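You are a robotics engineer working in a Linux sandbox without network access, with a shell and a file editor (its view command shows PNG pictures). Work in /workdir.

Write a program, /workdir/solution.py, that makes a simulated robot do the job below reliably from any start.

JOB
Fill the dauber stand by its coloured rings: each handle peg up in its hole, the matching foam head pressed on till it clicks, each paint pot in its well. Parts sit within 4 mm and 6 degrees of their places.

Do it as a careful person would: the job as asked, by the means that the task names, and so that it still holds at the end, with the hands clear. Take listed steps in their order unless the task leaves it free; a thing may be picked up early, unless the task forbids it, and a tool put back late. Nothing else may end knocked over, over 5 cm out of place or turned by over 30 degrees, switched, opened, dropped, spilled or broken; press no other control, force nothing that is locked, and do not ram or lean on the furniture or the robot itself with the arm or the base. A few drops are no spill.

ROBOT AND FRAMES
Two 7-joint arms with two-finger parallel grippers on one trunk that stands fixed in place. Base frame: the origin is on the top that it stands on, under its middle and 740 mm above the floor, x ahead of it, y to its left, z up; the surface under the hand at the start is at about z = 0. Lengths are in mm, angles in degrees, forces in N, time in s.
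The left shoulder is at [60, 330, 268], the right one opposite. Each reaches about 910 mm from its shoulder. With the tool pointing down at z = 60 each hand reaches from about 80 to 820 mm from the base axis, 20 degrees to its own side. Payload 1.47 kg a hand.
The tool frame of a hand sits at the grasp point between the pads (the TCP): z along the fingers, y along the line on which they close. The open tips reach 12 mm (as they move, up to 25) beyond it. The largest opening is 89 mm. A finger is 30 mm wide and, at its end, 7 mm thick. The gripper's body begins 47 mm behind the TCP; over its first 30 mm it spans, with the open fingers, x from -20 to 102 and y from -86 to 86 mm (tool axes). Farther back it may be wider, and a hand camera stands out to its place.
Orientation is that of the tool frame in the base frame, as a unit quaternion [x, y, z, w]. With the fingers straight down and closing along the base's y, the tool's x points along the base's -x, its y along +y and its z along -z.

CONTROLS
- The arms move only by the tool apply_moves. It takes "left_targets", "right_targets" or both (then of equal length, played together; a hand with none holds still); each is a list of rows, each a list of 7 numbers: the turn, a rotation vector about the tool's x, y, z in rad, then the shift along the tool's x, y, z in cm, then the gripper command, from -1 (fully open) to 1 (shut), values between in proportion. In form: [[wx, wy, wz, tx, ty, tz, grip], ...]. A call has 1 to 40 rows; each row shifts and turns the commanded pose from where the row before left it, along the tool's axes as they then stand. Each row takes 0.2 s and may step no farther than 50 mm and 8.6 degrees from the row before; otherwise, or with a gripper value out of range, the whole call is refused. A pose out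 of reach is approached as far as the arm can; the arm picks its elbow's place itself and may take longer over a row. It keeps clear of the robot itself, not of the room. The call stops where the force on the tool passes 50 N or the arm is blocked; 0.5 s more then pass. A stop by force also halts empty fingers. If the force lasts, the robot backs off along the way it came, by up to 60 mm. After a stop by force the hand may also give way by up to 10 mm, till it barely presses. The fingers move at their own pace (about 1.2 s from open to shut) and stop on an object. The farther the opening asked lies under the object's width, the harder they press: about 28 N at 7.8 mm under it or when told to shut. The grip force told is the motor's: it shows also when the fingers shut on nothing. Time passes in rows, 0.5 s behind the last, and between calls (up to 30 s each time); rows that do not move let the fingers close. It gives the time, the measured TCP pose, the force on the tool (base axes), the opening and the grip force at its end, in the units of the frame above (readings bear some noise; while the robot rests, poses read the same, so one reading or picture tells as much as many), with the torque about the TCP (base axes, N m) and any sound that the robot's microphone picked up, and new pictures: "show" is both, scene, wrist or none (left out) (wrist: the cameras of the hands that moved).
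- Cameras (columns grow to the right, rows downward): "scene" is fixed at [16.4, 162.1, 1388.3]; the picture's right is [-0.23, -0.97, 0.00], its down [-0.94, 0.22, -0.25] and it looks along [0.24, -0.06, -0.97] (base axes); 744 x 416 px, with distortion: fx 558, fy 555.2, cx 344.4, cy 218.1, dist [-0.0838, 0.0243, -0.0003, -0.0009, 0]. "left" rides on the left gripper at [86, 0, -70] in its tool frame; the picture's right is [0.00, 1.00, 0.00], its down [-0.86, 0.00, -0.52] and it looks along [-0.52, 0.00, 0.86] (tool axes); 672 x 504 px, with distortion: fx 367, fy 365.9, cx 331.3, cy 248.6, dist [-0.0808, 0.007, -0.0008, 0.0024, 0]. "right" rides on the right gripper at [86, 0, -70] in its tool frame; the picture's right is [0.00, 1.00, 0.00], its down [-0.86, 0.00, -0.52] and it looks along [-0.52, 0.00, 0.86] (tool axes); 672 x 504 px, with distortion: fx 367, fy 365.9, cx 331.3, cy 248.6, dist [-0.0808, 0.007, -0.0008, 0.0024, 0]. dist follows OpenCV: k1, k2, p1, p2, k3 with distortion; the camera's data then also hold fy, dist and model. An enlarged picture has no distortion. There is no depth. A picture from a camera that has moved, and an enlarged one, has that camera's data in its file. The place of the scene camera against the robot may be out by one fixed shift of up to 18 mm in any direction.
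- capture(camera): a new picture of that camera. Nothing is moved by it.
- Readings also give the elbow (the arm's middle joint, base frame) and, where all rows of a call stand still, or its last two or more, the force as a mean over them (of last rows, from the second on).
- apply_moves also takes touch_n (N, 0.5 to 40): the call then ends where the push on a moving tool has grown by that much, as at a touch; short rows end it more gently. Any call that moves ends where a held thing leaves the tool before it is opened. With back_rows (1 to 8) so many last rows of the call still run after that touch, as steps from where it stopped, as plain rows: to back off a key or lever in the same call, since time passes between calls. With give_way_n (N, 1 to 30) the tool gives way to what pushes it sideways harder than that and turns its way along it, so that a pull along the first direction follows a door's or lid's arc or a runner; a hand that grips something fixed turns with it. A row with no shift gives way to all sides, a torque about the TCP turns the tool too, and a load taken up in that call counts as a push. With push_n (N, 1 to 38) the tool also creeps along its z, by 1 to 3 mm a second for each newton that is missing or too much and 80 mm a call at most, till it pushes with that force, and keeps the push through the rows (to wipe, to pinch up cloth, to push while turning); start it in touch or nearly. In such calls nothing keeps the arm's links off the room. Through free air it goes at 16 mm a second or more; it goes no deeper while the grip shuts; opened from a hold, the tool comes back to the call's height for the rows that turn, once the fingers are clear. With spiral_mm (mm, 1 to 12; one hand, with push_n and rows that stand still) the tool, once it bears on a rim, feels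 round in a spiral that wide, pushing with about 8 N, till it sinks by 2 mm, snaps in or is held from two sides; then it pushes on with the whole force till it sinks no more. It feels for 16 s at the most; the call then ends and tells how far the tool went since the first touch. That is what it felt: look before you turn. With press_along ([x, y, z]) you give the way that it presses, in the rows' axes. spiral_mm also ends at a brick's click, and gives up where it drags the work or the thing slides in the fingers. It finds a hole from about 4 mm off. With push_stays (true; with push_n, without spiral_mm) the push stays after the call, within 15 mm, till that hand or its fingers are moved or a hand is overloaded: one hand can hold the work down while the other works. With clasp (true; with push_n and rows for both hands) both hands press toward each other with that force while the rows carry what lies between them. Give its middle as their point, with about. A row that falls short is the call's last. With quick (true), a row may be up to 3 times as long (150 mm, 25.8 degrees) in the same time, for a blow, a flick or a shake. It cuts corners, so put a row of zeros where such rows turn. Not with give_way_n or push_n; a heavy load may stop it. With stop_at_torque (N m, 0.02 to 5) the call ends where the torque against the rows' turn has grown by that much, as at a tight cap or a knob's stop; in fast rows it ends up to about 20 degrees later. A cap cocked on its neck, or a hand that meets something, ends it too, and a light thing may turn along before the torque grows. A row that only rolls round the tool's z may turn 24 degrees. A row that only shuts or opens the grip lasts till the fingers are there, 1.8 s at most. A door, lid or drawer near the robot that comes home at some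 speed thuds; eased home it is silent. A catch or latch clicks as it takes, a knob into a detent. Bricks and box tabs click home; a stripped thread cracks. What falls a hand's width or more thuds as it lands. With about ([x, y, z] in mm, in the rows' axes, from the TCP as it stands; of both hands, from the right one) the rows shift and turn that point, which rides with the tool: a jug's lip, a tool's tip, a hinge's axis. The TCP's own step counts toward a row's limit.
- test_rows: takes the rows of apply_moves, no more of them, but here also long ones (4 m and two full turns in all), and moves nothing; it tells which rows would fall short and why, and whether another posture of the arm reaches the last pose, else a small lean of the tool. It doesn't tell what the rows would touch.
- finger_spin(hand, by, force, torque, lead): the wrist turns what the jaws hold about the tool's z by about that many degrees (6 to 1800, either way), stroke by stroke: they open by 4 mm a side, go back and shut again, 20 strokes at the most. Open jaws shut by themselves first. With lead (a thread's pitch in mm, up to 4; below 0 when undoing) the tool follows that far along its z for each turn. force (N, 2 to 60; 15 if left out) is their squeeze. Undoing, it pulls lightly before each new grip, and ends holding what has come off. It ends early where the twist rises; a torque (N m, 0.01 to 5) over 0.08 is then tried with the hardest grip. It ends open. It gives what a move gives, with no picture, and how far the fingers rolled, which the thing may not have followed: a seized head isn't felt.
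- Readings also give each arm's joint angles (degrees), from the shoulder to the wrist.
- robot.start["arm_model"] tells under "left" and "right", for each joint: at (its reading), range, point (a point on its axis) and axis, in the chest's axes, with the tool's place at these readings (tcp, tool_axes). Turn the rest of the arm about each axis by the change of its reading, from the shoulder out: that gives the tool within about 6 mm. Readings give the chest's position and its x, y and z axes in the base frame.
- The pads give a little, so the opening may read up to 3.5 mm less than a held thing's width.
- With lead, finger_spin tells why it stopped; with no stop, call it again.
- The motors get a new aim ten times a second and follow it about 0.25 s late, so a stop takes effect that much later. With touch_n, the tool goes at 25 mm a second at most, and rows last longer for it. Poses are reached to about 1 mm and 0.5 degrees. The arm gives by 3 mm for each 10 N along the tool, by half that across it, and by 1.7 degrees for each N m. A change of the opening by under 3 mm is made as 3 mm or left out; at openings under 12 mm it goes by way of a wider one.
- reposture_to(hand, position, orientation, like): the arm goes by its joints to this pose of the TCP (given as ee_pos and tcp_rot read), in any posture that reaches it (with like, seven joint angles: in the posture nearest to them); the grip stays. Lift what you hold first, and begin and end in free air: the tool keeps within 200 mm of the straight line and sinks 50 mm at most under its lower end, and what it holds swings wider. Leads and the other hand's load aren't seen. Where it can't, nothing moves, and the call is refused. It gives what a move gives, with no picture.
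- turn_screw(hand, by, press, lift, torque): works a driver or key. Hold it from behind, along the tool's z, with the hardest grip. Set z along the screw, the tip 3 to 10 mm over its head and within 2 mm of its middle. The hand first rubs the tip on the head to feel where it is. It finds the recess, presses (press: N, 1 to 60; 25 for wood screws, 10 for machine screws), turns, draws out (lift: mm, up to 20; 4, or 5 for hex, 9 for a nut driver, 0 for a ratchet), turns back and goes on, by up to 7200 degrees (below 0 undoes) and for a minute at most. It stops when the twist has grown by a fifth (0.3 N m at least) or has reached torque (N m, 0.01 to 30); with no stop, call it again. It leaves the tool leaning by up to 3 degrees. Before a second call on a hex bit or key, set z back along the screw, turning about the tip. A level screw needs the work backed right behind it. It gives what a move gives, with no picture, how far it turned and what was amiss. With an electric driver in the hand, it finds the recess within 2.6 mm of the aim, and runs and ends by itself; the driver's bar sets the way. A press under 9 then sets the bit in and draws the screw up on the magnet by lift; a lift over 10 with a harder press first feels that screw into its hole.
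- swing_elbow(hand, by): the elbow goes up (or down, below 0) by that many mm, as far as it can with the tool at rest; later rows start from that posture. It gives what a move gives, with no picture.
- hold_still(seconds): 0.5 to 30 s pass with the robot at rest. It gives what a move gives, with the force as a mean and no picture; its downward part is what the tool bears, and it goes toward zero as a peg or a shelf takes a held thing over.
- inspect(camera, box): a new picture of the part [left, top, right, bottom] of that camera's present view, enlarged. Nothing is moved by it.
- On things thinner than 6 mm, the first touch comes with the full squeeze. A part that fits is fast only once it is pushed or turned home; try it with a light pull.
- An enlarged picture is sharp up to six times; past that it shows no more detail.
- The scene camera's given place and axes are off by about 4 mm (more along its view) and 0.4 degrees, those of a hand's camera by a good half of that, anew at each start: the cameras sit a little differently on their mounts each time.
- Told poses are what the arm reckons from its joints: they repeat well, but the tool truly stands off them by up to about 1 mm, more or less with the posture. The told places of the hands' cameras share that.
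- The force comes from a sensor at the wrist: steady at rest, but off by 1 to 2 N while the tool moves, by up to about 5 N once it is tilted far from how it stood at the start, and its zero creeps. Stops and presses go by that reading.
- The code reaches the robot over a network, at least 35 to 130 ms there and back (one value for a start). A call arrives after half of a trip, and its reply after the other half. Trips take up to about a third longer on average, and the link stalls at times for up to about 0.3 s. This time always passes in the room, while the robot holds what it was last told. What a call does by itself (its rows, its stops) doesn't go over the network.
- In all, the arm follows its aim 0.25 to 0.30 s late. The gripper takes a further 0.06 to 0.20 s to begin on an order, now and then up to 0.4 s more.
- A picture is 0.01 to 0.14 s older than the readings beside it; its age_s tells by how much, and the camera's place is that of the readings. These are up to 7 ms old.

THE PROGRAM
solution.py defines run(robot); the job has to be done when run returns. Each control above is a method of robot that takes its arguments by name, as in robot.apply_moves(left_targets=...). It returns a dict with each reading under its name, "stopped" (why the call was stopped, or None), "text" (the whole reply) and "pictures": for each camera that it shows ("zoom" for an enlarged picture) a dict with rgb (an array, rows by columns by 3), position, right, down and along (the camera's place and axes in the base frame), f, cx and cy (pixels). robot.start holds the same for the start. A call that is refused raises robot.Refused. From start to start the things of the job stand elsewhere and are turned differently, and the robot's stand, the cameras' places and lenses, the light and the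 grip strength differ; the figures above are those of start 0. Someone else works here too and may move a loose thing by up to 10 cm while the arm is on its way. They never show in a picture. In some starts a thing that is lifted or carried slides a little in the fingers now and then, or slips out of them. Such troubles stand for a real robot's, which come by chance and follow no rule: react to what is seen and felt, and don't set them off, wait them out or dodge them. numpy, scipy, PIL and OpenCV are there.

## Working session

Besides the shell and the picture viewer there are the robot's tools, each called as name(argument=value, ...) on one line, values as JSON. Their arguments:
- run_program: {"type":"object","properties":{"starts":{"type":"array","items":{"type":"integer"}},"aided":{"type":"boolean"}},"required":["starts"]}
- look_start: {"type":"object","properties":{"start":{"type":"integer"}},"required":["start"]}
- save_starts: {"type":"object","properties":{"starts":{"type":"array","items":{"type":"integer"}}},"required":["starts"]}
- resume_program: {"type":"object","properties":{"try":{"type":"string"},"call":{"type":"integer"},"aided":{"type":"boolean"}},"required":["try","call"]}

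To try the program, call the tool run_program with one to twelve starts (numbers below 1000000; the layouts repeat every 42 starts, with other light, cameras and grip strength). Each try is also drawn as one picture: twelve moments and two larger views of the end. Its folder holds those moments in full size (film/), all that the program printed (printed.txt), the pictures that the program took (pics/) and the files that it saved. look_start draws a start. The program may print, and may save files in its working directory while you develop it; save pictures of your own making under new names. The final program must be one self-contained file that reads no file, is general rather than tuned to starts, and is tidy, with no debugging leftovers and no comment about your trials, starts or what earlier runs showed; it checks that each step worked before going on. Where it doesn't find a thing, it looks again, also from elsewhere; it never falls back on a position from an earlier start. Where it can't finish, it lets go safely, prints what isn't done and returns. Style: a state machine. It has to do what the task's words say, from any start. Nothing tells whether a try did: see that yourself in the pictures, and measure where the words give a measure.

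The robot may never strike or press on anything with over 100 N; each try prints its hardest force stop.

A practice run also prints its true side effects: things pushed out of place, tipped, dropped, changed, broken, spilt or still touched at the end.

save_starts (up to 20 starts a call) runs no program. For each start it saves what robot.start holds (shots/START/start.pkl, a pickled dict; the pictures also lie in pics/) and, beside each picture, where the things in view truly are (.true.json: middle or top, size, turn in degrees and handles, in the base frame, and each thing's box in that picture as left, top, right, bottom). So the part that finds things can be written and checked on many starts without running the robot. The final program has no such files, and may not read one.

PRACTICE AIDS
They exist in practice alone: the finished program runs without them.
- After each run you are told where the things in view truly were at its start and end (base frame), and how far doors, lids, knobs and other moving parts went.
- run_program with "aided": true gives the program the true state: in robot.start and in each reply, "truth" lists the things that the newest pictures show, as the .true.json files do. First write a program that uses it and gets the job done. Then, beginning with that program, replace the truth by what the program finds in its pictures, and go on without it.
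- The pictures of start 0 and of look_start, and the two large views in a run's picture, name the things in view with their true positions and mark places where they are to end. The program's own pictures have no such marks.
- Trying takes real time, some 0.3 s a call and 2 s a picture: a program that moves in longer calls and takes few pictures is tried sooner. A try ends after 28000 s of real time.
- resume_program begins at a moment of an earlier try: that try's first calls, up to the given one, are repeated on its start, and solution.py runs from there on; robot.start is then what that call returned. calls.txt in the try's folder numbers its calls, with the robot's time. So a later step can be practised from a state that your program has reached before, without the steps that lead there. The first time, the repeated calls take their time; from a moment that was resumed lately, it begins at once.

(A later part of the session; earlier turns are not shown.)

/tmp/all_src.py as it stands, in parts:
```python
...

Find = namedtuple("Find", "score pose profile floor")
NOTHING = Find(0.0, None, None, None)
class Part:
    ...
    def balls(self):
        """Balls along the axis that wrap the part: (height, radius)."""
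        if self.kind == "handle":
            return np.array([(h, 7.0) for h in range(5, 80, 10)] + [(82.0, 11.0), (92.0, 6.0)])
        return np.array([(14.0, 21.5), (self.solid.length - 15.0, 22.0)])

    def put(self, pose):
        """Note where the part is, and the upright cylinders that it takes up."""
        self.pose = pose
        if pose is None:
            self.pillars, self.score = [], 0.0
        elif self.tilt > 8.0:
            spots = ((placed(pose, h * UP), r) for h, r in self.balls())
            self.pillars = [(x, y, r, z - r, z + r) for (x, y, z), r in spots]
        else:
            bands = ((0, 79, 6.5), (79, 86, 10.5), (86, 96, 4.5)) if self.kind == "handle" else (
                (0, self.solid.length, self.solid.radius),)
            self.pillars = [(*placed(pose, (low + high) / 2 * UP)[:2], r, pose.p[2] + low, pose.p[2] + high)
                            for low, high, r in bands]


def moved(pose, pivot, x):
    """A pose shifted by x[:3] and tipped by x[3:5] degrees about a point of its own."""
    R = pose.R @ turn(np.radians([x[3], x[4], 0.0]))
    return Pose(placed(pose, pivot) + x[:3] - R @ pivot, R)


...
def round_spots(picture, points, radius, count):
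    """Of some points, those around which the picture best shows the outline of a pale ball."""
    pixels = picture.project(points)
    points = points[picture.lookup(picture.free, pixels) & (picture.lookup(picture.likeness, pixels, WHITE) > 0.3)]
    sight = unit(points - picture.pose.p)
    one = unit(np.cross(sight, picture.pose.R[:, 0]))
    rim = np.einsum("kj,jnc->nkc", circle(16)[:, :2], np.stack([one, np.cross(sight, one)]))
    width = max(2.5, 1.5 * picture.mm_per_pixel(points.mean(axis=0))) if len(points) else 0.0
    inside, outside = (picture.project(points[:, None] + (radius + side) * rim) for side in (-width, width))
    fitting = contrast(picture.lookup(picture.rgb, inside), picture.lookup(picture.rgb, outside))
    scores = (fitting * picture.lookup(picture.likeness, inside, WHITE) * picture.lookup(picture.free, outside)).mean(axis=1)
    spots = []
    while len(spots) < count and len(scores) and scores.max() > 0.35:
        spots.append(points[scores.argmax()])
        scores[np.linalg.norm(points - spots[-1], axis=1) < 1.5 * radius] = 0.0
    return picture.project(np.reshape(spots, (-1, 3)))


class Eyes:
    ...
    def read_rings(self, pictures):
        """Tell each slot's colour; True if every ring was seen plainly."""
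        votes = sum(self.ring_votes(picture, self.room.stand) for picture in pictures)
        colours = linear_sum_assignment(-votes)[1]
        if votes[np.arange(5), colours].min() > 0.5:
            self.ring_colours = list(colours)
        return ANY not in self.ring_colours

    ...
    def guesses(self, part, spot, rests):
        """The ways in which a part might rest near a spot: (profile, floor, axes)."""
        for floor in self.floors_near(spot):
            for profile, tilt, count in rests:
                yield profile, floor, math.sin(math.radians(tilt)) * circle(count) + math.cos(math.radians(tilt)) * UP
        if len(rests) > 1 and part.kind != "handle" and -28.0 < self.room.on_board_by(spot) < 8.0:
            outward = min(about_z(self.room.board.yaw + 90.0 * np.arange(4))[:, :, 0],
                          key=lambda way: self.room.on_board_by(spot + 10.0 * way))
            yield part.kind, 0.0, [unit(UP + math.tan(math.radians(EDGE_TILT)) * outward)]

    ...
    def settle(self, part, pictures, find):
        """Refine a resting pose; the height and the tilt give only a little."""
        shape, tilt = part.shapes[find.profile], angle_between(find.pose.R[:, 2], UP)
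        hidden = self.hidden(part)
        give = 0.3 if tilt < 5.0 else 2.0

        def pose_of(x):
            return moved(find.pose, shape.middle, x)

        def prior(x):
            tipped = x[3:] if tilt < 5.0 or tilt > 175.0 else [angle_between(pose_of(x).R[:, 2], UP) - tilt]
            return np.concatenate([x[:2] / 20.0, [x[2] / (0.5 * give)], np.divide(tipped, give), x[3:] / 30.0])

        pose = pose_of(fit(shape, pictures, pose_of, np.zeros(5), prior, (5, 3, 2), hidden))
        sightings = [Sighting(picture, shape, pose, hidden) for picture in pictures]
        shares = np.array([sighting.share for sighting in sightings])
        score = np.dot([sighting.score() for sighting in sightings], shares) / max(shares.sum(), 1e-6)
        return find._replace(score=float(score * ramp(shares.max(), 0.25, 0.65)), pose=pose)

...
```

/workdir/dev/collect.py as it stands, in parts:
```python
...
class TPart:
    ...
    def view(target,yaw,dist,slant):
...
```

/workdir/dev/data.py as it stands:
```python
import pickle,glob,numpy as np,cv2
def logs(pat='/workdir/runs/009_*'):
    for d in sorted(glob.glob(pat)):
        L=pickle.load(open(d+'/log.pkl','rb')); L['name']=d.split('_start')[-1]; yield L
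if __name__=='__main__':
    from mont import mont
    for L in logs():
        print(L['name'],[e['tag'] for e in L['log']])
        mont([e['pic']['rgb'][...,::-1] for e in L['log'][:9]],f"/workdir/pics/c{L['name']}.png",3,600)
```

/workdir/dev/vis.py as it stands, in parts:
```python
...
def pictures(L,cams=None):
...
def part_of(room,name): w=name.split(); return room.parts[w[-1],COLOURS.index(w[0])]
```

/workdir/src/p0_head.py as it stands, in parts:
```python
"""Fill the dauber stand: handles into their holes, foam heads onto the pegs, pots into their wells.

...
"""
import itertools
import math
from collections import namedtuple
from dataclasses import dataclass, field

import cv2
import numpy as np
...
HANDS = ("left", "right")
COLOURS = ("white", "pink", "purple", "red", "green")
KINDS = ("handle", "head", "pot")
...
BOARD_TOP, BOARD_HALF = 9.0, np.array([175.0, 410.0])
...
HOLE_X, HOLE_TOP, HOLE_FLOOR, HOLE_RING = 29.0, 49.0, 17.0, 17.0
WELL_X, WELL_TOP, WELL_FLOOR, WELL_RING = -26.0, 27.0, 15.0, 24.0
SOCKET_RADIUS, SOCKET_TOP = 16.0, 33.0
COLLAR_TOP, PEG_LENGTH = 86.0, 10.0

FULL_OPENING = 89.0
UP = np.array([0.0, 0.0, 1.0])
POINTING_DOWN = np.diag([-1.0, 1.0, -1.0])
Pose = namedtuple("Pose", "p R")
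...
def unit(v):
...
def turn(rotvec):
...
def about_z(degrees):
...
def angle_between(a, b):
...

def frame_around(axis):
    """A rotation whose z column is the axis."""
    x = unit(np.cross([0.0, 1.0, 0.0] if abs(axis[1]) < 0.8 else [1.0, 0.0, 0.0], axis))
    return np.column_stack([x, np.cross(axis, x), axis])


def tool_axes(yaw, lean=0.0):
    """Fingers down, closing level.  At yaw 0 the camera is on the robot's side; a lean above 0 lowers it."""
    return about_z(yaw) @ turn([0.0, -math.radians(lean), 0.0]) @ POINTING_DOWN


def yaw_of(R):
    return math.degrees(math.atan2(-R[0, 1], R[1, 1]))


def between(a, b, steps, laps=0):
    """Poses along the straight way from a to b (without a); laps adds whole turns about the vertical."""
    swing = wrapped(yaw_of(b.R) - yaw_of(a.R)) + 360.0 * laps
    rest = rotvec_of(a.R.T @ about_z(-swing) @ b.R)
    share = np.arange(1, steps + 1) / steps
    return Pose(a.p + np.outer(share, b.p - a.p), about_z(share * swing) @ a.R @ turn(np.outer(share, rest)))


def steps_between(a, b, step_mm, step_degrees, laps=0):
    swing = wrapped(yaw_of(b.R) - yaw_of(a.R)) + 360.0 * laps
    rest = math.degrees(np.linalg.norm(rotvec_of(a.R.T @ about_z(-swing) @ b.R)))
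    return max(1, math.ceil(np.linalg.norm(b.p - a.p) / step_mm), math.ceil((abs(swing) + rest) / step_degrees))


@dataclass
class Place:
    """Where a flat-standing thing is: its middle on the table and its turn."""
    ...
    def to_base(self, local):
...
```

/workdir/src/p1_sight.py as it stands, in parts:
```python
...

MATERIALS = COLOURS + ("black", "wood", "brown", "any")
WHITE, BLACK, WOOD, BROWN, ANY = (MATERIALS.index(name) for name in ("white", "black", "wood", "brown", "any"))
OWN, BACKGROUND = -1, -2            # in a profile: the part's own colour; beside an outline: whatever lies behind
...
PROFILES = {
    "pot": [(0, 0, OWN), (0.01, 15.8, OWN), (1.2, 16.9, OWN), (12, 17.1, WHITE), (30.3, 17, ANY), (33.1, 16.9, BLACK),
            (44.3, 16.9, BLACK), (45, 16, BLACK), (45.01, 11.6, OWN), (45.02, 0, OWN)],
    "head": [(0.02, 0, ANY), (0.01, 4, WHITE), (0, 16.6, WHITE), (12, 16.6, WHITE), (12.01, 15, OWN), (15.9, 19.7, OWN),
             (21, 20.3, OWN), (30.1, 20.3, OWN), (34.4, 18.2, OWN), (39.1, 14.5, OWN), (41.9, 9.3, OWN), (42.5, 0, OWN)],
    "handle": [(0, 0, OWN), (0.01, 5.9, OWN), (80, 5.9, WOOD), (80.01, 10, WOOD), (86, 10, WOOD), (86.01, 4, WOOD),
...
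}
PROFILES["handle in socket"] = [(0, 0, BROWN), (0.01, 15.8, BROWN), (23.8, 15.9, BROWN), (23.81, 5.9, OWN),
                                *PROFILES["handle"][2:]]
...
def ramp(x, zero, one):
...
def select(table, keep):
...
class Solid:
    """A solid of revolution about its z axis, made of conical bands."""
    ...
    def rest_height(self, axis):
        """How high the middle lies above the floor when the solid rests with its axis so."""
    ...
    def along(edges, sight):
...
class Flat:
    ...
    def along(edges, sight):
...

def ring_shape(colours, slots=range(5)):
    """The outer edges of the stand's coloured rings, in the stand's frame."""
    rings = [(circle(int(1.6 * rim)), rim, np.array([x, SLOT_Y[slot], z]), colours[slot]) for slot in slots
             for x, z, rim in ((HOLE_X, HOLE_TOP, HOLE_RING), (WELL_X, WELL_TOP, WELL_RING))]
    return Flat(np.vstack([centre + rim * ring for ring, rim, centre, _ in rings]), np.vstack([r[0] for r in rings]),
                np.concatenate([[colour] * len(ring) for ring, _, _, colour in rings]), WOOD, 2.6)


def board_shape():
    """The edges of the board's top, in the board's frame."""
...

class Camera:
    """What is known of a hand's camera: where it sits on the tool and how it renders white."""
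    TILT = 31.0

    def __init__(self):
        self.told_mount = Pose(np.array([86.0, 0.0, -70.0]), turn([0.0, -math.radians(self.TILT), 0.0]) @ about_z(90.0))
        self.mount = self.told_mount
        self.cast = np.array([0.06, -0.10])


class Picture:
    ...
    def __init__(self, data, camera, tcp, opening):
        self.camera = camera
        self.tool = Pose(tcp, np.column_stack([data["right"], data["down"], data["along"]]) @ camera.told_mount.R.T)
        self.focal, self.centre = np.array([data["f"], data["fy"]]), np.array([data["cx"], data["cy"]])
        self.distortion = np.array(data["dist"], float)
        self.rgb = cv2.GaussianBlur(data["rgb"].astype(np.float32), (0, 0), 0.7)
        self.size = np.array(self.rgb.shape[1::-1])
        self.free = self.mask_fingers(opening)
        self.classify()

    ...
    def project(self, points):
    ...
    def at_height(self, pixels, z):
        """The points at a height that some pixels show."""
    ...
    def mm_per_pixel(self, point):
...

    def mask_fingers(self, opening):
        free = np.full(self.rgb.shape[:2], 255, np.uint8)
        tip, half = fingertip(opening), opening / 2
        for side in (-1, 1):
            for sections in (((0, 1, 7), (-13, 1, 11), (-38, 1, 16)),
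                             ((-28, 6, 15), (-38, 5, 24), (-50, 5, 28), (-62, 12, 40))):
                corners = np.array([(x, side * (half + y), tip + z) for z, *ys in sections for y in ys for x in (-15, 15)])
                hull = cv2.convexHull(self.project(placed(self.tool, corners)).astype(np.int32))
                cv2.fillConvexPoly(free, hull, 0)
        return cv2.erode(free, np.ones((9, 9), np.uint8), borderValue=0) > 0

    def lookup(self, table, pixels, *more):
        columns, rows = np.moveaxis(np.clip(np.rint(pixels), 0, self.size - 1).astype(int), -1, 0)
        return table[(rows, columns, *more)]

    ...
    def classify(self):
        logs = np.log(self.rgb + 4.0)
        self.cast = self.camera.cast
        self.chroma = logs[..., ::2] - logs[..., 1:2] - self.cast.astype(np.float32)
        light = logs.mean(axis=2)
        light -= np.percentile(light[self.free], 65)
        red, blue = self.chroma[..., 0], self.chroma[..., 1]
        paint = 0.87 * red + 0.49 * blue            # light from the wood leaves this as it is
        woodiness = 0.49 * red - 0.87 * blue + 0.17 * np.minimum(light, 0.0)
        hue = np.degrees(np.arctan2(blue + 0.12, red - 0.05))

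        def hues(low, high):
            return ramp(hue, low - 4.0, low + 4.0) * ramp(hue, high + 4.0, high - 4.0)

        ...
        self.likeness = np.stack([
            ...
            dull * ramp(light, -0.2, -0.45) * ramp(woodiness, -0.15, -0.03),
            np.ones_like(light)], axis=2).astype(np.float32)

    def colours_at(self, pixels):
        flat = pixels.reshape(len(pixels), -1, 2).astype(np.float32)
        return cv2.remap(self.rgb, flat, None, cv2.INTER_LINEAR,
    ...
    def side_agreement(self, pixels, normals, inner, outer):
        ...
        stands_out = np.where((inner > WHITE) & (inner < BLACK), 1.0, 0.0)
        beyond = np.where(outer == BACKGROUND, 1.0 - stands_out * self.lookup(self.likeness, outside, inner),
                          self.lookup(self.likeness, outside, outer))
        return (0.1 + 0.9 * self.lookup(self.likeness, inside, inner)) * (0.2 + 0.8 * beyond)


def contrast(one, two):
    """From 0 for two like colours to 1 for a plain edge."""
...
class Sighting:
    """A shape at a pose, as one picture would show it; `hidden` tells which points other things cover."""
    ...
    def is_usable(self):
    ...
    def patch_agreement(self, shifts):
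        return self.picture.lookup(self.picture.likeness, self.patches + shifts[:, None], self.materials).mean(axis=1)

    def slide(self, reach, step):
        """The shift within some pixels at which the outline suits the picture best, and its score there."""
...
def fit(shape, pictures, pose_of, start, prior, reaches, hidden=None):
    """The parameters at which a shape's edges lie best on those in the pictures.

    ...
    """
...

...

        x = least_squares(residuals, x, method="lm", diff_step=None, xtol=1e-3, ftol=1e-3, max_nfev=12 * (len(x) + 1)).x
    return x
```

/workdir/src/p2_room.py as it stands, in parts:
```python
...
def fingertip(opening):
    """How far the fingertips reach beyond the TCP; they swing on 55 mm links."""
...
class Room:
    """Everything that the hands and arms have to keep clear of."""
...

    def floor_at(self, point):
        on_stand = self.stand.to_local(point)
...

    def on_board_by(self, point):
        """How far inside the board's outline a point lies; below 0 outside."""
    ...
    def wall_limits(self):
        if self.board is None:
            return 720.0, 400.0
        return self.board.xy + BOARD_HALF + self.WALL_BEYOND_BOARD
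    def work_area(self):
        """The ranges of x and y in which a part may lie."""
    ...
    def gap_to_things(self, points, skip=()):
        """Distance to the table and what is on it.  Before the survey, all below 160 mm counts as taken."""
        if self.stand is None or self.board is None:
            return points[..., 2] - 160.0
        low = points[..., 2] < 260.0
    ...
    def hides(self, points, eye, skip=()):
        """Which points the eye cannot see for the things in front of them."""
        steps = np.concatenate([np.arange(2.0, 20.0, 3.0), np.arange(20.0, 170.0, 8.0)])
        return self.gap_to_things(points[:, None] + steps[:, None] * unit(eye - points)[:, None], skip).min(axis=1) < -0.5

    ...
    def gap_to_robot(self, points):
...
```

View /workdir/pics/a.png

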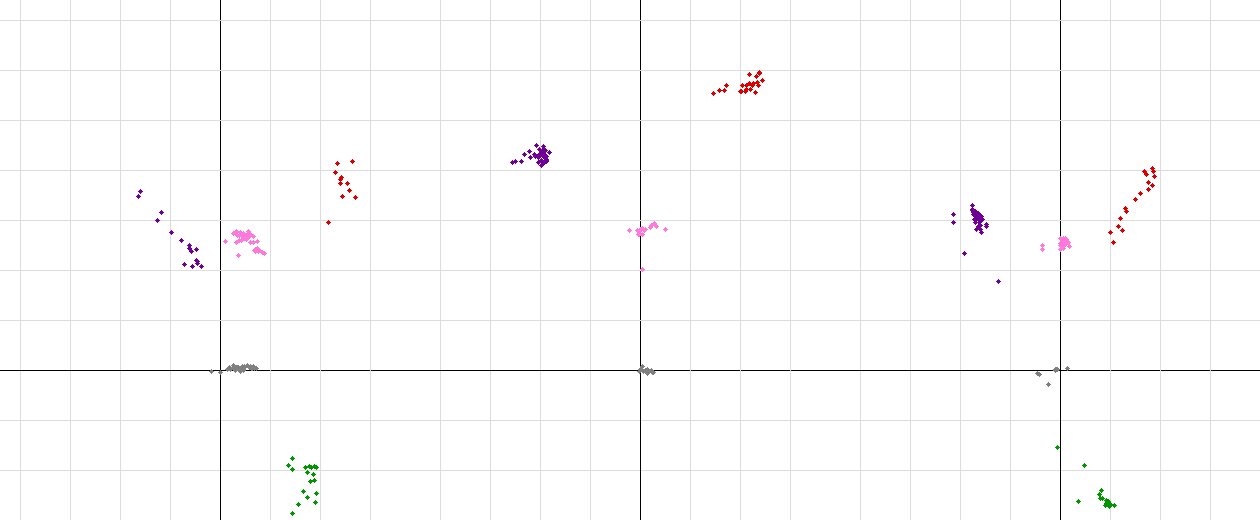

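```bash
cd /workdir; cp -r src src_old1; python - <<'E'
import re
p='src/p0_head.py'; s=open(p).read()
s=s.replace("import itertools\nimport math\nfrom collections import namedtuple\nfrom dataclasses import dataclass, field\n","import math\nfrom collections import Counter, namedtuple\nfrom dataclasses import dataclass\nfrom enum import Enum, auto\n")
s=s.replace('''def frame_around(axis):
    """A rotation whose z column is the axis."""
    x = unit(np.cross([0.0, 1.0, 0.0] if abs(axis[1]) < 0.8 else [1.0, 0.0, 0.0], axis))
    return np.column_stack([x, np.cross(axis, x), axis])
''','''def frame_around(axis):
    """A rotation whose z column is the axis and whose y column is level."""
    return about_z(math.degrees(math.atan2(axis[1], axis[0]))) @ turn([0.0, math.radians(angle_between(axis, UP)), 0.0])


def righting(axis):
    """The least rotation that sets an axis upright."""
    return turn(unit(np.cross(axis, UP)) * math.radians(angle_between(axis, UP)))


def placed(pose, points):
    return points @ pose.R.T + pose.p


def joined(outer, inner):
    """A pose that is given in the frame of another, in the base frame."""
    return Pose(placed(outer, inner.p), outer.R @ inner.R)


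def relative(outer, pose):
    return Pose((pose.p - outer.p) @ outer.R, outer.R.T @ pose.R)


def circle(count):
    angles = (np.arange(count) + 0.5) * 2 * math.pi / count
    return np.column_stack([np.cos(angles), np.sin(angles), np.zeros(count)])


def level_grid(xs, ys, z):
    return np.stack(np.meshgrid(xs, ys, [z], indexing="ij"), axis=-1)[:, :, 0]
''')
s=s.replace('''    return about_z(yaw) @ turn([0.0, -math.radians(lean), 0.0]) @ POINTING_DOWN''','''    return about_z(yaw) @ turn([0.0, -math.radians(lean), 0.0]) @ POINTING_DOWN''')
s=s.replace("COLLAR_TOP, PEG_LENGTH = 86.0, 10.0\n","RINGS = ((HOLE_X, HOLE_TOP, HOLE_RING), (WELL_X, WELL_TOP, WELL_RING))\nCOLLAR_TOP = 86.0                   # above a handle's foot; the head comes to sit on it\n")
open(p,'w').write(s)

p='src/p1_sight.py'; s=open(p).read()
s=s.replace('''MATERIALS = COLOURS + ("black", "wood", "brown", "any")
WHITE, BLACK, WOOD, BROWN, ANY = (MATERIALS.index(name) for name in ("white", "black", "wood", "brown", "any"))''','''MATERIALS = COLOURS + ("black", "wood", "brown", "any", "painted")
WHITE, PINK, PURPLE, RED, GREEN, BLACK, WOOD, BROWN, ANY, PAINTED = range(len(MATERIALS))''')
s=re.sub(r'def circle\(count\):.*?\n\n\n','',s,count=1,flags=re.S)
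s=re.sub(r'def placed\(pose, points\):.*?\n\n\n','',s,count=1,flags=re.S)
s=s.replace('''def ring_shape(colours, slots=range(5)):
    """The outer edges of the stand's coloured rings, in the stand's frame."""
    rings = [(circle(int(1.6 * rim)), rim, np.array([x, SLOT_Y[slot], z]), colours[slot]) for slot in slots
             for x, z, rim in ((HOLE_X, HOLE_TOP, HOLE_RING), (WELL_X, WELL_TOP, WELL_RING))]''','''def ring_shape(colours):
    """The outer edges of the stand's coloured rings, in the stand's frame."""
    rings = [(circle(int(1.6 * rim)), rim, np.array([x, y, z]), colour)
             for y, colour in zip(SLOT_Y, colours) for x, z, rim in RINGS]''')
s=s.replace('''        self.free = self.mask_fingers(opening)
''','''        self.free = np.zeros(self.rgb.shape[:2], bool)
        self.free[4:-4, 4:-4] = True
        self.cover_fingers(opening)
''')
a=s.index("    def mask_fingers"); b=s.index("    def lookup")
s=s[:a]+'''    def cover(self, points):
        """Leave out the pixels behind a convex body."""
        hull, mask = cv2.convexHull(self.project(points).astype(np.int32)), np.zeros(self.free.shape, np.uint8)
        cv2.fillConvexPoly(mask, hull, 1)
        self.free &= cv2.polylines(mask, [hull], True, 1, 9) == 0

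    def cover_fingers(self, opening):
        tip, half = fingertip(opening), opening / 2
        for side in (-1, 1):
            for sections in (((0, 1, 7), (-13, 1, 11), (-38, 1, 16)),
                             ((-28, 6, 15), (-38, 5, 24), (-50, 5, 28), (-62, 12, 40))):
                corners = [(x, side * (half + y), tip + z) for z, *ys in sections for y in ys for x in (-15, 15)]
                self.cover(placed(self.tool, np.array(corners)))

'''+s[b:]
s=s.replace('''        red, blue = self.chroma[..., 0], self.chroma[..., 1]
        paint = 0.87 * red + 0.49 * blue            # light from the wood leaves this as it is
        woodiness = 0.49 * red - 0.87 * blue + 0.17 * np.minimum(light, 0.0)
''','''        red, blue = self.chroma[..., 0], self.chroma[..., 1]
        paint, woodiness = paint_and_wood(red, blue)
        woodiness += 0.17 * np.minimum(light, 0.0)
''')
s=s.replace('''            np.ones_like(light)], axis=2).astype(np.float32)''','''            np.ones_like(light)], axis=2).astype(np.float32)

    def looks_like(self, material, pixels):
        return self.lookup(self.likeness, pixels, np.minimum(material, ANY))''')
s=s.replace('''        beyond = np.where(outer == BACKGROUND, 1.0 - stands_out * self.lookup(self.likeness, outside, inner),
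                          self.lookup(self.likeness, outside, outer))
        return (0.1 + 0.9 * self.lookup(self.likeness, inside, inner)) * (0.2 + 0.8 * beyond)''','''        beyond = np.where(outer == BACKGROUND, 1.0 - stands_out * self.looks_like(inner, outside),
                          self.looks_like(outer, outside))
        return (0.1 + 0.9 * self.looks_like(inner, inside)) * (0.2 + 0.8 * beyond)''')
s=s.replace("self.picture.lookup(self.picture.likeness, self.patches + shifts[:, None], self.materials).mean(axis=1)","self.picture.looks_like(self.materials, self.patches + shifts[:, None]).mean(axis=1)")
s=s.replace('''class Camera:''','''def paint_and_wood(red, blue):
    """Log colour ratios, split into the share that light from the wood leaves as it is and the share that it adds to."""
    return 0.87 * red + 0.49 * blue, 0.49 * red - 0.87 * blue


class Camera:''')
s=s.replace(', method="lm", diff_step=None, xtol',', method="lm", xtol')
open(p,'w').write(s)

p='src/p2_room.py'; s=open(p).read()
s=s.replace('''    def floor_at(self, point):''','''    def move_stand(self, place):
        """Note the stand's place; what has been put into it goes along."""
        for part in self.parts.values():
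            if part.placed:
                part.put(joined(place.pose, relative(self.stand.pose, part.pose)))
        self.stand = place

    def floor_at(self, point):''')
s=s.replace('''        return self.gap_to_things(points[:, None] + steps[:, None] * unit(eye - points)[:, None], skip).min(axis=1) < -0.5''','''        rays = points[:, None] + steps[:, None] * unit(eye - points)[:, None]
        return (self.gap_to_things(rays, skip).min(axis=1) < -0.5) | (self.gap_to_robot(rays[:, 7::3]).min(axis=1) < 0.0)''')
s=s.replace('''        if self.stand is None or self.board is None:
            return points''','''        if self.board is None:
            return points''')
open(p,'w').write(s)
E
cat > src/p3_eyes.py <<'E'


# ---------------------------------------------------------------------------------------- finding things

# How each kind can come to rest: (profile, tilt of its axis, directions of the tilt to try).  The usual way is first.
RESTS = {"pot": [("pot", 0, 1), ("pot", 90, 16), ("pot", 180, 1)],
         "head": [("head", 0, 1), ("head", 88, 16), ("head", 167, 6)],
         "handle": [("handle in socket", 0, 1), ("handle", 87, 40)]}
EDGE_TILT = 18.0                    # of a part that stands half on the board

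Find = namedtuple("Find", "score pose profile")
NOTHING = Find(0.0, None, None)
Seed = namedtuple("Seed", "pixel height rests")     # a pixel that may show the point at this height on a part's axis


class Part:
    def __init__(self, kind, colour):
        self.kind, self.colour, self.name = kind, colour, f"{MATERIALS[colour]} {kind}"
        self.shapes = {profile: Solid(PROFILES[profile], colour) for profile, _, _ in RESTS[kind]}
        self.solid = self.shapes[kind]
        self.pose, self.profile, self.pillars = None, kind, []
        self.score = 0.0            # of the sighting that gave the pose; 0 while the pose is only a guess
        self.views = []             # pictures that showed it at this pose
        self.placed = False

    @property
    def middle(self):
        return placed(self.pose, self.solid.middle)

    @property
    def axis(self):
        return self.pose.R[:, 2]

    @property
    def tilt(self):
        return angle_between(self.axis, UP)

    def balls(self):
        """Balls along the axis that wrap the part: (height, radius)."""
        if self.kind == "handle":
            return np.array([(h, 7.0) for h in range(5, 80, 10)] + [(82.0, 11.0), (92.0, 6.0)])
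        return np.array([(14.0, 21.5), (self.solid.length - 15.0, 22.0)])

    def put(self, pose):
        """Note where the part is, and the upright cylinders that it takes up."""
        self.pose = pose
        if self.tilt > 8.0:
            spots = ((placed(pose, h * UP), r) for h, r in self.balls())
            self.pillars = [(x, y, r, z - r, z + r) for (x, y, z), r in spots]
            return
        bands = [(0, self.solid.length, self.solid.radius)]
        if self.kind == "handle":
            bands = [(0, 79, 6.5), (79, COLLAR_TOP, 10.5), (COLLAR_TOP, self.solid.length, 4.5)]
        if self.profile == "handle in socket":
            bands.append((0, SOCKET_TOP - BOARD_TOP, SOCKET_RADIUS))
        self.pillars = [(*placed(pose, (low + high) / 2 * UP)[:2], r, pose.p[2] + low, pose.p[2] + high)
                        for low, high, r in bands]

    def adopt(self, find, views):
        self.score, self.profile, self.views = find.score, find.profile, views
        self.put(find.pose)

    def lose(self):
        self.score, self.views, self.placed = 0.0, [], False


def moved(pose, pivot, x):
    """A pose shifted by x[:3] and tipped by x[3:5] degrees about a point of its own."""
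    R = pose.R @ turn(np.radians([x[3], x[4], 0.0]))
    return Pose(placed(pose, pivot) + x[:3] - R @ pivot, R)


def blobs(picture, material, areas):
    """The middle pixels of those patches of a material whose area in mm2 lies in a range."""
    mask = ((picture.likeness[..., material] > 0.5) & picture.free).astype(np.uint8)
    _, _, stats, centres = cv2.connectedComponentsWithStats(cv2.morphologyEx(mask, cv2.MORPH_OPEN, np.ones((2, 2))))
    sight = picture.at_height(np.nan_to_num(centres), 30.0) - picture.pose.p
    sizes = stats[:, cv2.CC_STAT_AREA] * ((sight @ picture.pose.R[:, 2]) / picture.focal[0]) ** 2
    return centres[1:][(sizes[1:] > areas[0]) & (sizes[1:] < areas[1])]


def pale_balls(picture, points, radius):
    """The pixels of those points around which the picture best shows the outline of a pale ball."""
    pixels = picture.project(points)
    points = points[picture.lookup(picture.free, pixels) & (picture.looks_like(WHITE, pixels) > 0.3)]
    if not len(points):
        return []
    sight = unit(points - picture.pose.p)
    one = unit(np.cross(sight, picture.pose.R[:, 0]))
    rim = np.einsum("kj,jnc->nkc", circle(16)[:, :2], np.stack([one, np.cross(sight, one)]))
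    width = max(2.5, 1.5 * picture.mm_per_pixel(points.mean(axis=0)))
    inside, outside = (picture.project(points[:, None] + (radius + side) * rim) for side in (-width, width))
    fitting = contrast(picture.lookup(picture.rgb, inside), picture.lookup(picture.rgb, outside))
    scores = (fitting * picture.looks_like(WHITE, inside) * picture.lookup(picture.free, outside)).mean(axis=1)
    spots = []
    while len(spots) < 8 and scores.max() > 0.3:
        spots.append(points[scores.argmax()])
        scores[np.linalg.norm(points - spots[-1], axis=1) < 1.5 * radius] = 0.0
    return picture.project(np.reshape(spots, (-1, 3)))


def ring_evidence(picture, xs, ys, z, rim):
    """For each point of a grid and each colour, how well the picture shows a ring around it."""
    pixels, step = picture.project(level_grid(xs, ys, z)), xs[1] - xs[0]
    plan = picture.lookup(picture.likeness, pixels) * picture.lookup(picture.free, pixels)[..., None]
    distance = step * np.hypot(*np.mgrid[-12:13, -12:13])
    on, off = (np.maximum(0.0, 1.0 - np.abs(distance - radius) / step) for radius in (rim - 3.0, rim + 3.5))
    wood = cv2.filter2D(plan[..., WOOD], -1, off / off.sum())
    return np.stack([wood * cv2.filter2D(plan[..., colour], -1, on / on.sum()) for colour in range(len(COLOURS))])


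class Eyes:
    SURE, LIKELY, GONE = 0.62, 0.45, 0.25   # scores: taken as it is; worth a closer look; not there

    def __init__(self, room):
        self.room = room
        self.cameras = {hand: Camera() for hand in HANDS}
        self.blanks = {kind: Part(kind, PAINTED) for kind in KINDS}
        self.ring_colours = [ANY] * len(SLOT_Y)

    def hidden(self, *skip):
        return lambda points, eye: self.room.hides(points, eye, skip)

    # -- the stand and the board

    @staticmethod
    def fit_place(shape, pictures, place, reaches, hidden=None, spread=(30.0, 30.0, 10.0)):
        def place_of(x):
            return Place(place.xy + x[:2], place.yaw + x[2])

        x = fit(shape, pictures, lambda x: place_of(x).pose, np.zeros(3), lambda x: x / spread, reaches, hidden)
        return place_of(x)

    def find_stand(self, picture):
        """Look for the two rows of rings anywhere in a picture; True if they are there."""
        step, best, place = 3.0, 0.0, None
        xs, ys = np.arange(-50.0, 750.0, step), np.arange(-650.0, 650.0, step)
        maps = [ring_evidence(picture, xs, ys, z, rim) for _, z, rim in RINGS]
        rings = [([x, y, 0.0], evidence.max(axis=0) if colour == ANY else evidence[colour])
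                 for y, colour in zip(SLOT_Y, self.ring_colours) for (x, _, _), evidence in zip(RINGS, maps)]
        for yaw in np.arange(-180.0, 180.0, 2.0):
            total = sum(np.roll(evidence, -np.rint(about_z(yaw) @ centre / step).astype(int)[:2], (0, 1))
                        for centre, evidence in rings)
            if total.max() > best:
                i, j = np.unravel_index(total.argmax(), total.shape)
                best, place = total.max(), Place(np.array([xs[i], ys[j]]), yaw)
        if best < (4.0 if ANY in self.ring_colours else 2.0):
            return False
        self.room.move_stand(self.fit_place(ring_shape(self.ring_colours), [picture], place, (5, 2.5)))
        return True

    def track_stand(self, picture):
        """Follow a small move of the stand; False if the picture doesn't show it about where it was."""
        shape, hidden = ring_shape(self.ring_colours), self.hidden()
        place = self.fit_place(shape, [picture], self.room.stand, (8, 4, 2), hidden, (5.0, 5.0, 0.3))
        if Sighting(picture, shape, place.pose, hidden).score() < self.LIKELY:
            return False
        self.room.move_stand(place)
        return True

    def read_rings(self, pictures):
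        """Tell each slot's colour; True if every ring was seen plainly."""
        votes = np.zeros((len(SLOT_Y), len(COLOURS)))
        for picture in pictures:
            for x, z, rim in RINGS:
                centres = level_grid([x], SLOT_Y, z).reshape(-1, 1, 3)
                on, off = (picture.project(self.room.stand.to_base(centres + (rim + side) * circle(12)))
                           for side in (-3.0, 3.0))
                fitting = picture.lookup(picture.likeness, on)[..., :BLACK] * picture.looks_like(WOOD, off)[..., None]
                votes += ((fitting - 0.25) * picture.lookup(picture.free, on)[..., None]).mean(axis=1)
        slots, colours = linear_sum_assignment(-votes)
        if votes[slots, colours].min() > 0.5:
            self.ring_colours = list(colours)
        return ANY not in self.ring_colours

    def find_board(self, pictures):
        shape, stand = board_shape(), self.room.stand
        line = np.arange(-200.0, 201.0, 8.0)
        middles = stand.to_base(level_grid(line, line, 0.0).reshape(-1, 3))
        edges, R = select(shape.whole.edges, slice(None, None, 2)), about_z(stand.yaw)
        votes = np.zeros(len(middles))
        for picture in pictures:
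            inside, outside = (picture.project(middles[:, None] + (edges.points + side * edges.across) @ R.T)
                               for side in (-7.0, 7.0))
            fitting = picture.looks_like(WOOD, inside) * (1.0 - picture.looks_like(WOOD, outside))
            seen = picture.lookup(picture.free, inside) & picture.lookup(picture.free, outside)
            votes += ((fitting - 0.2) * seen).sum(axis=1)
        self.room.board = self.fit_place(shape, pictures, Place(middles[votes.argmax(), :2], stand.yaw), (8, 4))

    def calibrate(self, camera, pictures):
        """Find how a camera really sits on its hand from views of the rings; True if they all agree."""
        stand, told, shape = self.room.stand, camera.told_mount, ring_shape(self.ring_colours)

        def place_of(x):
            camera.mount = Pose(told.p + x[3:6], told.R @ turn(np.radians(x[6:9])))
            return Place(stand.xy + x[:2], stand.yaw + x[2])

        place = place_of(fit(shape, pictures, lambda x: place_of(x).pose, np.zeros(9),
                             lambda x: np.append(x[3:6] / 2.0, x[6:] / 0.2), (7, 4, 2, 2), self.hidden()))
        self.room.move_stand(place)
        if min(Sighting(picture, shape, place.pose, self.hidden()).score() for picture in pictures) < self.SURE:
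            return False
        if not self.read_rings(pictures):
            return False
        white_ring = [HOLE_X, SLOT_Y[self.ring_colours.index(WHITE)], HOLE_TOP] + (HOLE_RING - 4.0) * circle(24)
        camera.cast = np.median([picture.cast + picture.lookup(picture.chroma, pixel) for picture in pictures
                                 for pixel in picture.project(place.to_base(white_ring))
                                 if picture.lookup(picture.free, pixel)], axis=0)
        return True

    # -- loose parts

    def guesses(self, part, spot, rests):
        """The ways in which a part might rest near a spot: (profile, floor, axes)."""
        room = self.room
        for floor in {room.floor_at(near) for near in np.vstack([spot, spot + 14.0 * circle(6)])}:
            for profile, tilt, count in rests:
                yield profile, floor, math.sin(math.radians(tilt)) * circle(count) + math.cos(math.radians(tilt)) * UP
        if len(rests) > 1 and part.kind != "handle" and -28.0 < room.on_board_by(spot) < 8.0:
            outward = min(about_z(room.board.yaw + 90.0 * np.arange(4))[:, :, 0],
                          key=lambda way: room.on_board_by(spot + 10.0 * way))
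            yield part.kind, 0.0, [unit(UP + math.tan(math.radians(EDGE_TILT)) * outward)]

    def search(self, part, pictures, seed, reach=10.0):
        """The resting pose that fits best, within some mm of a seed in the first picture."""
        picture, finds = pictures[0], []
        spot = picture.at_height(seed.pixel, 30.0)[0]
        reach /= picture.mm_per_pixel(spot)

        def resting(shape, floor, axis, pixel):
            z = floor + shape.rest_height(axis) + (seed.height - shape.middle[2]) * axis[2]
            return Pose(picture.at_height(pixel, z)[0] - seed.height * axis, frame_around(axis))

        for profile, floor, axes in self.guesses(part, spot, seed.rests):
            shape, best = part.shapes[profile], NOTHING
            for axis in axes:
                sighting = Sighting(picture, shape, resting(shape, floor, axis, seed.pixel))
                shift, score = sighting.slide(reach, max(2.0, reach / 8)) if sighting.is_usable() else (None, 0.0)
                if score > best.score:
                    best = Find(score, resting(shape, floor, axis, seed.pixel + shift), profile)
            finds.append(best)
        least = max(0.22, 0.6 * max(find.score for find in finds))
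        finds = [self.settle(part, pictures, find) for find in finds if find.score > least]
        return max(finds, key=self.merit, default=NOTHING)

    def merit(self, find):
        """A find's score, less a little if it would rest at a height that has no floor there."""
        foot = find.pose.p
        on_its_floor = abs(foot[2] - self.room.floor_at(foot)) < 3.0 and abs(self.room.on_board_by(foot)) > 3.0
        upright = angle_between(find.pose.R[:, 2], UP) < 5.0
        return find.score + (0.0 if not upright else 0.02 if on_its_floor else -0.15)

    def settle(self, part, pictures, find):
        """Refine a resting pose; the height and the tilt give only a little."""
        shape, tilt = part.shapes[find.profile], angle_between(find.pose.R[:, 2], UP)
        hidden = self.hidden(part)
        give = 0.3 if tilt < 5.0 else 2.0

        def pose_of(x):
            return moved(find.pose, shape.middle, x)

        def prior(x):
            tipped = x[3:] if tilt < 5.0 or tilt > 175.0 else [angle_between(pose_of(x).R[:, 2], UP) - tilt]
            return np.concatenate([x[:2] / 20.0, [x[2] / (0.5 * give)], np.divide(tipped, give), x[3:] / 30.0])

        pose = pose_of(fit(shape, pictures, pose_of, np.zeros(5), prior, (5, 3, 2), hidden))
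        sightings = [Sighting(picture, shape, pose, hidden) for picture in pictures]
        shares = np.array([sighting.share for sighting in sightings])
        score = np.dot([sighting.score() for sighting in sightings], shares) / max(shares.sum(), 1e-6)
        return Find(float(score * ramp(shares.max(), 0.25, 0.65)), pose, find.profile)

    def colour_of(self, kind, picture, find):
        """The colour that a picture shows on a find's painted faces, or None if it shows too little of them."""
        sighting = Sighting(picture, self.blanks[kind].shapes[find.profile], find.pose)
        pixels = sighting.patches[sighting.materials == PAINTED]
        if len(pixels) < 3:
            return None
        paint, woodiness = paint_and_wood(*np.median(picture.lookup(picture.chroma, pixels), axis=0))
        if kind == "handle":        # an upright shaft is lit by the board
            woodiness -= 0.16 * abs(find.pose.R[2, 2])
        if paint < 0.22:
            return GREEN if paint < -0.2 else WHITE
        return PURPLE if woodiness < -0.18 else PINK if woodiness < 0.18 else RED

    def seeds(self, part, picture):
        """Where a picture might show a part, by its lid, its socket, its collar or its own colour."""
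        rests = RESTS[part.kind]
        if part.kind == "pot":
            seeds = [Seed(pixel, 39.0, rests) for pixel in blobs(picture, BLACK, (120, 1800))]
        elif part.colour == PAINTED:
            seeds = [Seed(pixel, 14.0, rests[:1]) for pixel in blobs(picture, BROWN, (300, 1800))]
        elif part.kind == "handle":
            seeds = [Seed(pixel, 40.0, rests[1:]) for pixel in blobs(picture, part.colour, (300, 1400))]
            seeds += [Seed(pixel, 85.0, rests[1:]) for pixel in blobs(picture, WOOD, (80, 450))]
        elif part.colour == WHITE:
            grid = level_grid(*(np.arange(low, high, 3.0) for low, high in self.room.work_area()), 30.0)
            seeds = [Seed(pixel, 26.0, rests) for pixel in pale_balls(picture, grid.reshape(-1, 3), part.solid.radius)]
        else:
            seeds = [Seed(pixel, 26.0, rests) for pixel in blobs(picture, part.colour, (250, 2200))]
        return (seed for seed in seeds if self.is_vacant(picture, seed.pixel))

    def is_vacant(self, picture, pixel):
        """Whether a pixel looks, not too flatly, into the work area, and at nothing that is known to be there."""
        room, spot = self.room, picture.at_height(pixel, 25.0)[0]
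        low, high = np.transpose(room.work_area())
        if np.any(spot[:2] < low) or np.any(spot[:2] > high) or angle_between(picture.pose.p - spot, UP) > 62.0:
            return False
        floor = room.floor_at(picture.at_height(pixel, WELL_TOP)[0])
        unsure = [part for part in room.parts.values() if part.score < self.SURE]
        return not room.hides(picture.at_height(pixel, floor + 4.0), picture.pose.p, unsure)[0]

    def is_apart(self, part, find):
        """Whether a find stays clear of the stand's rings and of the other parts that have been seen."""
        room, middle = self.room, placed(find.pose, part.solid.middle)
        weaker = [other for other in room.parts.values() if other is part or other.score < 0.8 * find.score]
        over_stand = room.floor_at(middle) > BOARD_TOP
        return room.gap_to_things(middle[None], weaker)[0] > 3.0 and (find.score >= self.SURE or not over_stand)

    def scan(self, picture):
        """Check the loose parts that a picture should show, and look in it for those not yet seen for sure."""
        parts = self.room.parts
        for part in parts.values():
            if part.score and not part.placed:
                self.review(part, picture)
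        for sought in (self.blanks["pot"], self.blanks["handle"], *(p for p in parts.values() if p.kind != "pot")):
            unsure = [part for part in parts.values() if part.kind == sought.kind and part.score < self.SURE]
            if sought not in unsure and (sought.colour != PAINTED or not unsure):
                continue
            if sought.kind == "handle" and sought.colour != PAINTED and sought.pose is None:
                continue            # a handle lies loose only once it has left its socket
            for seed in self.seeds(sought, picture):
                find = self.search(sought, [picture], seed)
                colour = self.colour_of(sought.kind, picture, find) if find.score >= self.LIKELY else None
                part = parts.get((sought.kind, colour))
                if part in unsure and sought.colour in (PAINTED, colour):
                    find = self.settle(part, [picture], find)
                    if find.score > max(self.LIKELY, part.score) and self.is_apart(part, find):
                        part.adopt(find, [picture])

    def review(self, part, picture):
        """Keep a picture that shows a part from a new side; give the part up if it plainly isn't there."""
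        sighting = Sighting(picture, part.shapes[part.profile], part.pose, self.hidden(part))
        if sighting.share < 0.85 or picture.mm_per_pixel(part.middle) > 1.2:
            return
        score = sighting.score()
        if score < self.SURE:
            seed = Seed(picture.project(part.middle), part.solid.middle[2], RESTS[part.kind])
            find = self.search(part, [picture], seed)
            if find.score < self.GONE:
                part.lose()
            elif find.score > max(part.score, score + 0.1):
                part.adopt(find, [picture])
        if part.score and len(part.views) < 2 and all(
                angle_between(view.pose.p - part.middle, picture.pose.p - part.middle) > 25.0 for view in part.views):
            part.views.append(picture)

    def examine(self, part, picture):
        """Measure a part closely, with the earlier views to tell how it rests; True if it is there."""
        seed = Seed(picture.project(part.middle), part.solid.middle[2], RESTS[part.kind])
        find, views = self.search(part, [picture], seed, 14.0), []
        if part.views:
            agreed = self.search(part, [picture, *part.views], seed, 14.0)
            if agreed.score > max(self.LIKELY, find.score - 0.2):
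                find, views = self.settle(part, [picture], agreed), part.views
        if find.score < self.LIKELY or self.colour_of(part.kind, picture, find) not in (part.colour, None):
            part.lose()
            return False
        part.adopt(find, views or [picture])
        return True

    # -- parts in the hand and in the stand

    def home_of(self, part):
        """The pose in which a part belongs."""
        if part.kind == "head":
            handle = self.room.parts["handle", part.colour]
            if handle.placed:
                return Pose(placed(handle.pose, COLLAR_TOP * UP), np.eye(3))
        x, z = {"handle": (HOLE_X, HOLE_FLOOR), "head": (HOLE_X, HOLE_FLOOR + COLLAR_TOP),
                "pot": (WELL_X, WELL_FLOOR)}[part.kind]
        return Pose(self.room.stand.to_base([x, SLOT_Y[self.ring_colours.index(part.colour)], z]), np.eye(3))

    def at_home(self, part, picture):
        """Fit a part where it belongs; a handle has some play in its hole."""
        home, hidden = self.home_of(part), self.hidden(part)
        spread = (0.4, 0.4, 0.1, 3.0, 3.0) if part.kind == "handle" else (2.0, 2.0, 0.3, 0.5, 0.5)
        pivot = (HOLE_TOP - HOLE_FLOOR) / 2 * UP
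        x = fit(part.solid, [picture], lambda x: moved(home, pivot, x), np.zeros(5), lambda x: x / spread,
                (10, 5, 2), hidden)
        sighting = Sighting(picture, part.solid, moved(home, pivot, x), hidden)
        return Find(sighting.score(), sighting.pose, part.kind), sighting.share

    @staticmethod
    def in_hand(part, picture, held, width):
        """Measure a held part in the tool's frame, starting from where it was gripped; foam is squashed to the width."""
        tool, pivot = picture.tool, part.solid.middle
        squash = np.diag([1.0, min(1.0, width / (2 * part.solid.radius)) if part.kind == "head" else 1.0, 1.0])

        def pose_of(x):
            pose = moved(held, pivot, x)
            return joined(tool, Pose(squash @ pose.p, squash @ pose.R))

        finds = []
        for slid in (0.0, 4.0, 9.0):
            start = np.append(-slid * UP @ tool.R, [0.0, 0.0])
            x = fit(part.solid, [picture], pose_of, start, lambda x: (x - start) / (1.0, 0.7, 3.0, 2.0, 2.0), (9, 4, 2))
            finds.append(Find(Sighting(picture, part.solid, pose_of(x)).score(), moved(held, pivot, x), part.kind))
            if finds[-1].score > Eyes.SURE:
                break
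        return max(finds, key=lambda find: find.score)
E
cd dev; cat > v11.py <<'E'
from vis import *
import vis
only=sys.argv[1:]
for L in logs():
    if only and L['name'] not in only: continue
    t0=time.time()
    room=Room({'left':np.array([60,330,268.]),'right':np.array([60,-330,268.])}); eyes=Eyes(room)
    room.parts={(k,c):Part(k,c) for k in KINDS for c in range(5)}
    Ps,_=pictures(L,eyes.cameras); c=np.array(L['truth']['dauber stand']['centre'][:2])
    sv=[P for P in Ps if P.tag=='survey'][::-1]
    ok=eyes.find_stand(sv[0]); t1=time.time(); print('==',L['name'],ok,room.stand.xy-c,round(room.stand.yaw,2),'%.1f'%(t1-t0),end=' ')
    eyes.find_board(sv); print(room.board.xy-c,[eyes.calibrate(eyes.cameras[h],[P for P in Ps if P.hand==h and P.tag=='cal']) for h in HANDS],room.stand.xy-c)
    for P in Ps: P.classify()
    t0=time.time()
    for P in sv+[P for P in Ps if P.tag=='cal']: eyes.scan(P)
    def rep(part,T): return f"{part.name} {part.score:.2f} v{len(part.views)} "+(f"{part.middle-T['centre']} tilt {part.tilt:.0f}/{T['tilt']}" if part.pose is not None else 'MISSING')
    print(' scan %.1f'%(time.time()-t0))
    for n,T in L['truth'].items():
        if n.split()[-1] in KINDS:
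            part=part_of(room,n)
            if part.score<.62 or np.linalg.norm(part.middle-T['centre'])>2.5 or T['tilt'] or part.tilt>5: print('   ',rep(part,T),T['centre'])
    for P in Ps:
        if P.tag in L['truth']:
            part=part_of(room,P.tag); t0=time.time()
            ok=part.pose is not None and eyes.examine(part,P); t1=time.time(); a=rep(part,L['truth'][P.tag]); before={p:p.score for p in room.parts.values()}; eyes.scan(P)
            print('  ex',ok,a,'%.1f %.1f'%(t1-t0,time.time()-t1),[(p.name,round(p.score,2)) for p in before if p.score!=before[p]])
E
time python v11.py 1 6
```

```text
== 1 True [  -1.   -128.21] -0.03 1.7 [60.93  1.2 ] [False, False] [   0.43 -127.77]
 scan 49.8
    white pot 0.84 v1 [ 0.62 -0.52 -0.53] tilt 88/90 [331.0, -270.0, 17.0]
    purple handle 0.59 v1 [0.89 0.02 0.01] tilt 0/0 [337.0, 474.0, 57.0]
    white head 0.61 v1 [ -56.79 -109.3     0.25] tilt 0/0 [126.0, -177.0, 21.0]
    purple head 0.88 v1 [-4.9  -2.08 -0.42] tilt 88/0 [99.0, 21.0, 21.0]
    green head 0.00 v0 MISSING [337.0, -38.0, 30.0]
  ex True red pot 0.76 v1 [ 0.05 -0.08 -0.61] tilt 0/0 0.7 4.8 [('purple handle', 0.64), ('red handle', 0.7)]
  ex True red handle 0.73 v1 [-0.26 -0.32 -0.11] tilt 0/0 1.0 2.4 []
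  ex True white pot 0.86 v1 [ 0.94 -0.32 -0.54] tilt 90/90 0.7 1.4 []
  ex True white pot 0.90 v1 [ 1.11 -0.18 -0.31] tilt 91/90 0.7 2.5 []
  ex False white head 0.00 v0 [ -56.79 -109.3     0.25] tilt 0/0 0.9 2.3 [('white head', 0.53)]
  ex True purple pot 0.78 v2 [ 0.29  0.58 -0.57] tilt 0/0 0.6 2.7 []
== 6 True [-0.46 -1.37] 0.02 1.8 [58.93 -1.66] [True, False] [-0.12  0.89]
 scan 36.3
    red handle 0.00 v0 MISSING [255.0, 350.0, 57.0]
    red pot 0.85 v1 [ 1.1   0.83 -0.62] tilt 89/90 [332.0, 432.0, 17.0]
    white head 0.61 v1 [-146.54  751.48    1.25] tilt 0/88 [213.0, -465.0, 20.0]
    pink head 0.00 v0 MISSING [330.0, -329.0, 30.0]
  ex True red pot 0.85 v1 [ 0.35  0.27 -0.35] tilt 90/90 0.7 2.3 [('red handle', 0.82)]
  ex True red pot 0.82 v1 [ 0.15 -0.03 -0.63] tilt 89/90 0.7 2.5 []
  ex True green handle 0.76 v1 [-0.24 -0.07 -0.02] tilt 0/0 1.0 2.1 [('purple handle', 0.68)]
  ex True pink handle 0.73 v2 [-0.17 -0.06  0.01] tilt 0/0 1.1 3.1 []
  ex False white head 0.00 v0 [-146.54  751.48    1.25] tilt 0/88 0.1 4.6 [('white head', 0.85), ('white pot', 0.87)]
  ex True white head 0.76 v1 [1.2  0.64 0.  ] tilt 88/88 1.1 0.6 []
  ex True purple pot 0.77 v2 [ 0.28  0.81 -0.71] tilt 0/0 0.7 0.9 [('pink head', 0.53)]
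real	2m16.297s
user	2m15.086s
sys	0m1.092s
```

```bash
cd /workdir/dev; python -m cProfile -s cumtime v11.py 6 | grep -A45 'function calls' | cut -c1-150
```

```text
         14399050 function calls (14374976 primitive calls) in 91.163 seconds

   Ordered by: cumulative time

   ncalls  tottime  percall  cumtime  percall filename:lineno(function)
    515/1    0.011    0.000   91.380   91.380 {built-in method builtins.exec}
        1    0.008    0.008   91.380   91.380 v11.py:1(<module>)
       15    0.013    0.001   78.674    5.245 all_src.py:1043(scan)
      229    0.246    0.001   77.941    0.340 all_src.py:948(search)
      501    0.049    0.000   42.252    0.084 all_src.py:977(settle)
      505    0.114    0.000   37.326    0.074 all_src.py:472(fit)
     6417    0.958    0.000   34.445    0.005 all_src.py:404(__init__)
     1503    0.066    0.000   21.166    0.014 _util.py:684(inner)
     1503    0.261    0.000   21.090    0.014 least_squares.py:266(least_squares)
     4076    1.024    0.000   19.349    0.005 all_src.py:431(slide)
     1503    0.081    0.000   15.676    0.010 least_squares.py:46(call_minpack)
     7515    0.494    0.000   15.590    0.002 _numdiff.py:278(approx_derivative)
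     6381    1.922    0.000   15.464    0.002 all_src.py:212(outline)
    38016    9.988    0.000   15.214    0.000 all_src.py:346(lookup)
    45166    0.166    0.000   14.635    0.000 _differentiable_functions.py:413(__call__)
    45166    0.108    0.000   14.362    0.000 least_squares.py:262(__call__)
    45166    1.097    0.000   14.254    0.000 all_src.py:487(residuals)
     7515    0.453    0.000   13.517    0.002 _numdiff.py:663(_dense_difference)
     9018    0.042    0.000   12.805    0.001 _differentiable_functions.py:739(jac)
    37647    0.285    0.000   12.742    0.000 _numdiff.py:871(__call__)
     9018    0.066    0.000   12.555    0.001 _differentiable_functions.py:702(_update_jac)
     6012    0.154    0.000   12.460    0.002 _differentiable_functions.py:438(__call__)
     1503    0.216    0.000   12.350    0.008 {built-in method scipy.optimize._minpack._lmder}
    66454    6.142    0.000   11.023    0.000 all_src.py:311(project)
     2438    0.345    0.000   10.785    0.004 all_src.py:690(hides)
     2141    0.014    0.000   10.500    0.005 all_src.py:846(<lambda>)
    31905    5.884    0.000    9.871    0.000 all_src.py:196(cast)
    23189    0.233    0.000    8.946    0.000 all_src.py:378(looks_like)
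     6176    1.409    0.000    8.680    0.001 all_src.py:386(side_agreement)
   407432    8.172    0.000    8.172    0.000 {method 'reduce' of 'numpy.ufunc' objects}
     2456    0.661    0.000    7.749    0.003 all_src.py:669(gap_to_things)
    47053    0.355    0.000    7.711    0.000 all_src.py:460(misses)
        7    0.001    0.000    7.317    1.045 all_src.py:1081(examine)
   181423    2.215    0.000    6.398    0.000 _linalg.py:2623(norm)
      179    0.006    0.000    6.298    0.035 all_src.py:1064(review)
    19143    0.163    0.000    5.715    0.000 all_src.py:223(<genexpr>)
    12228    0.423    0.000    5.294    0.000 all_src.py:437(<genexpr>)
   181817    0.398    0.000    5.218    0.000 fromnumeric.py:51(_wrapfunc)
   145642    0.569    0.000    5.212    0.000 fromnumeric.py:2241(clip)
     1503    0.171    0.000    4.755    0.003 _differentiable_functions.py:533(__init__)
   144166    1.150    0.000    3.946    0.000 numeric.py:1482(moveaxis)
```

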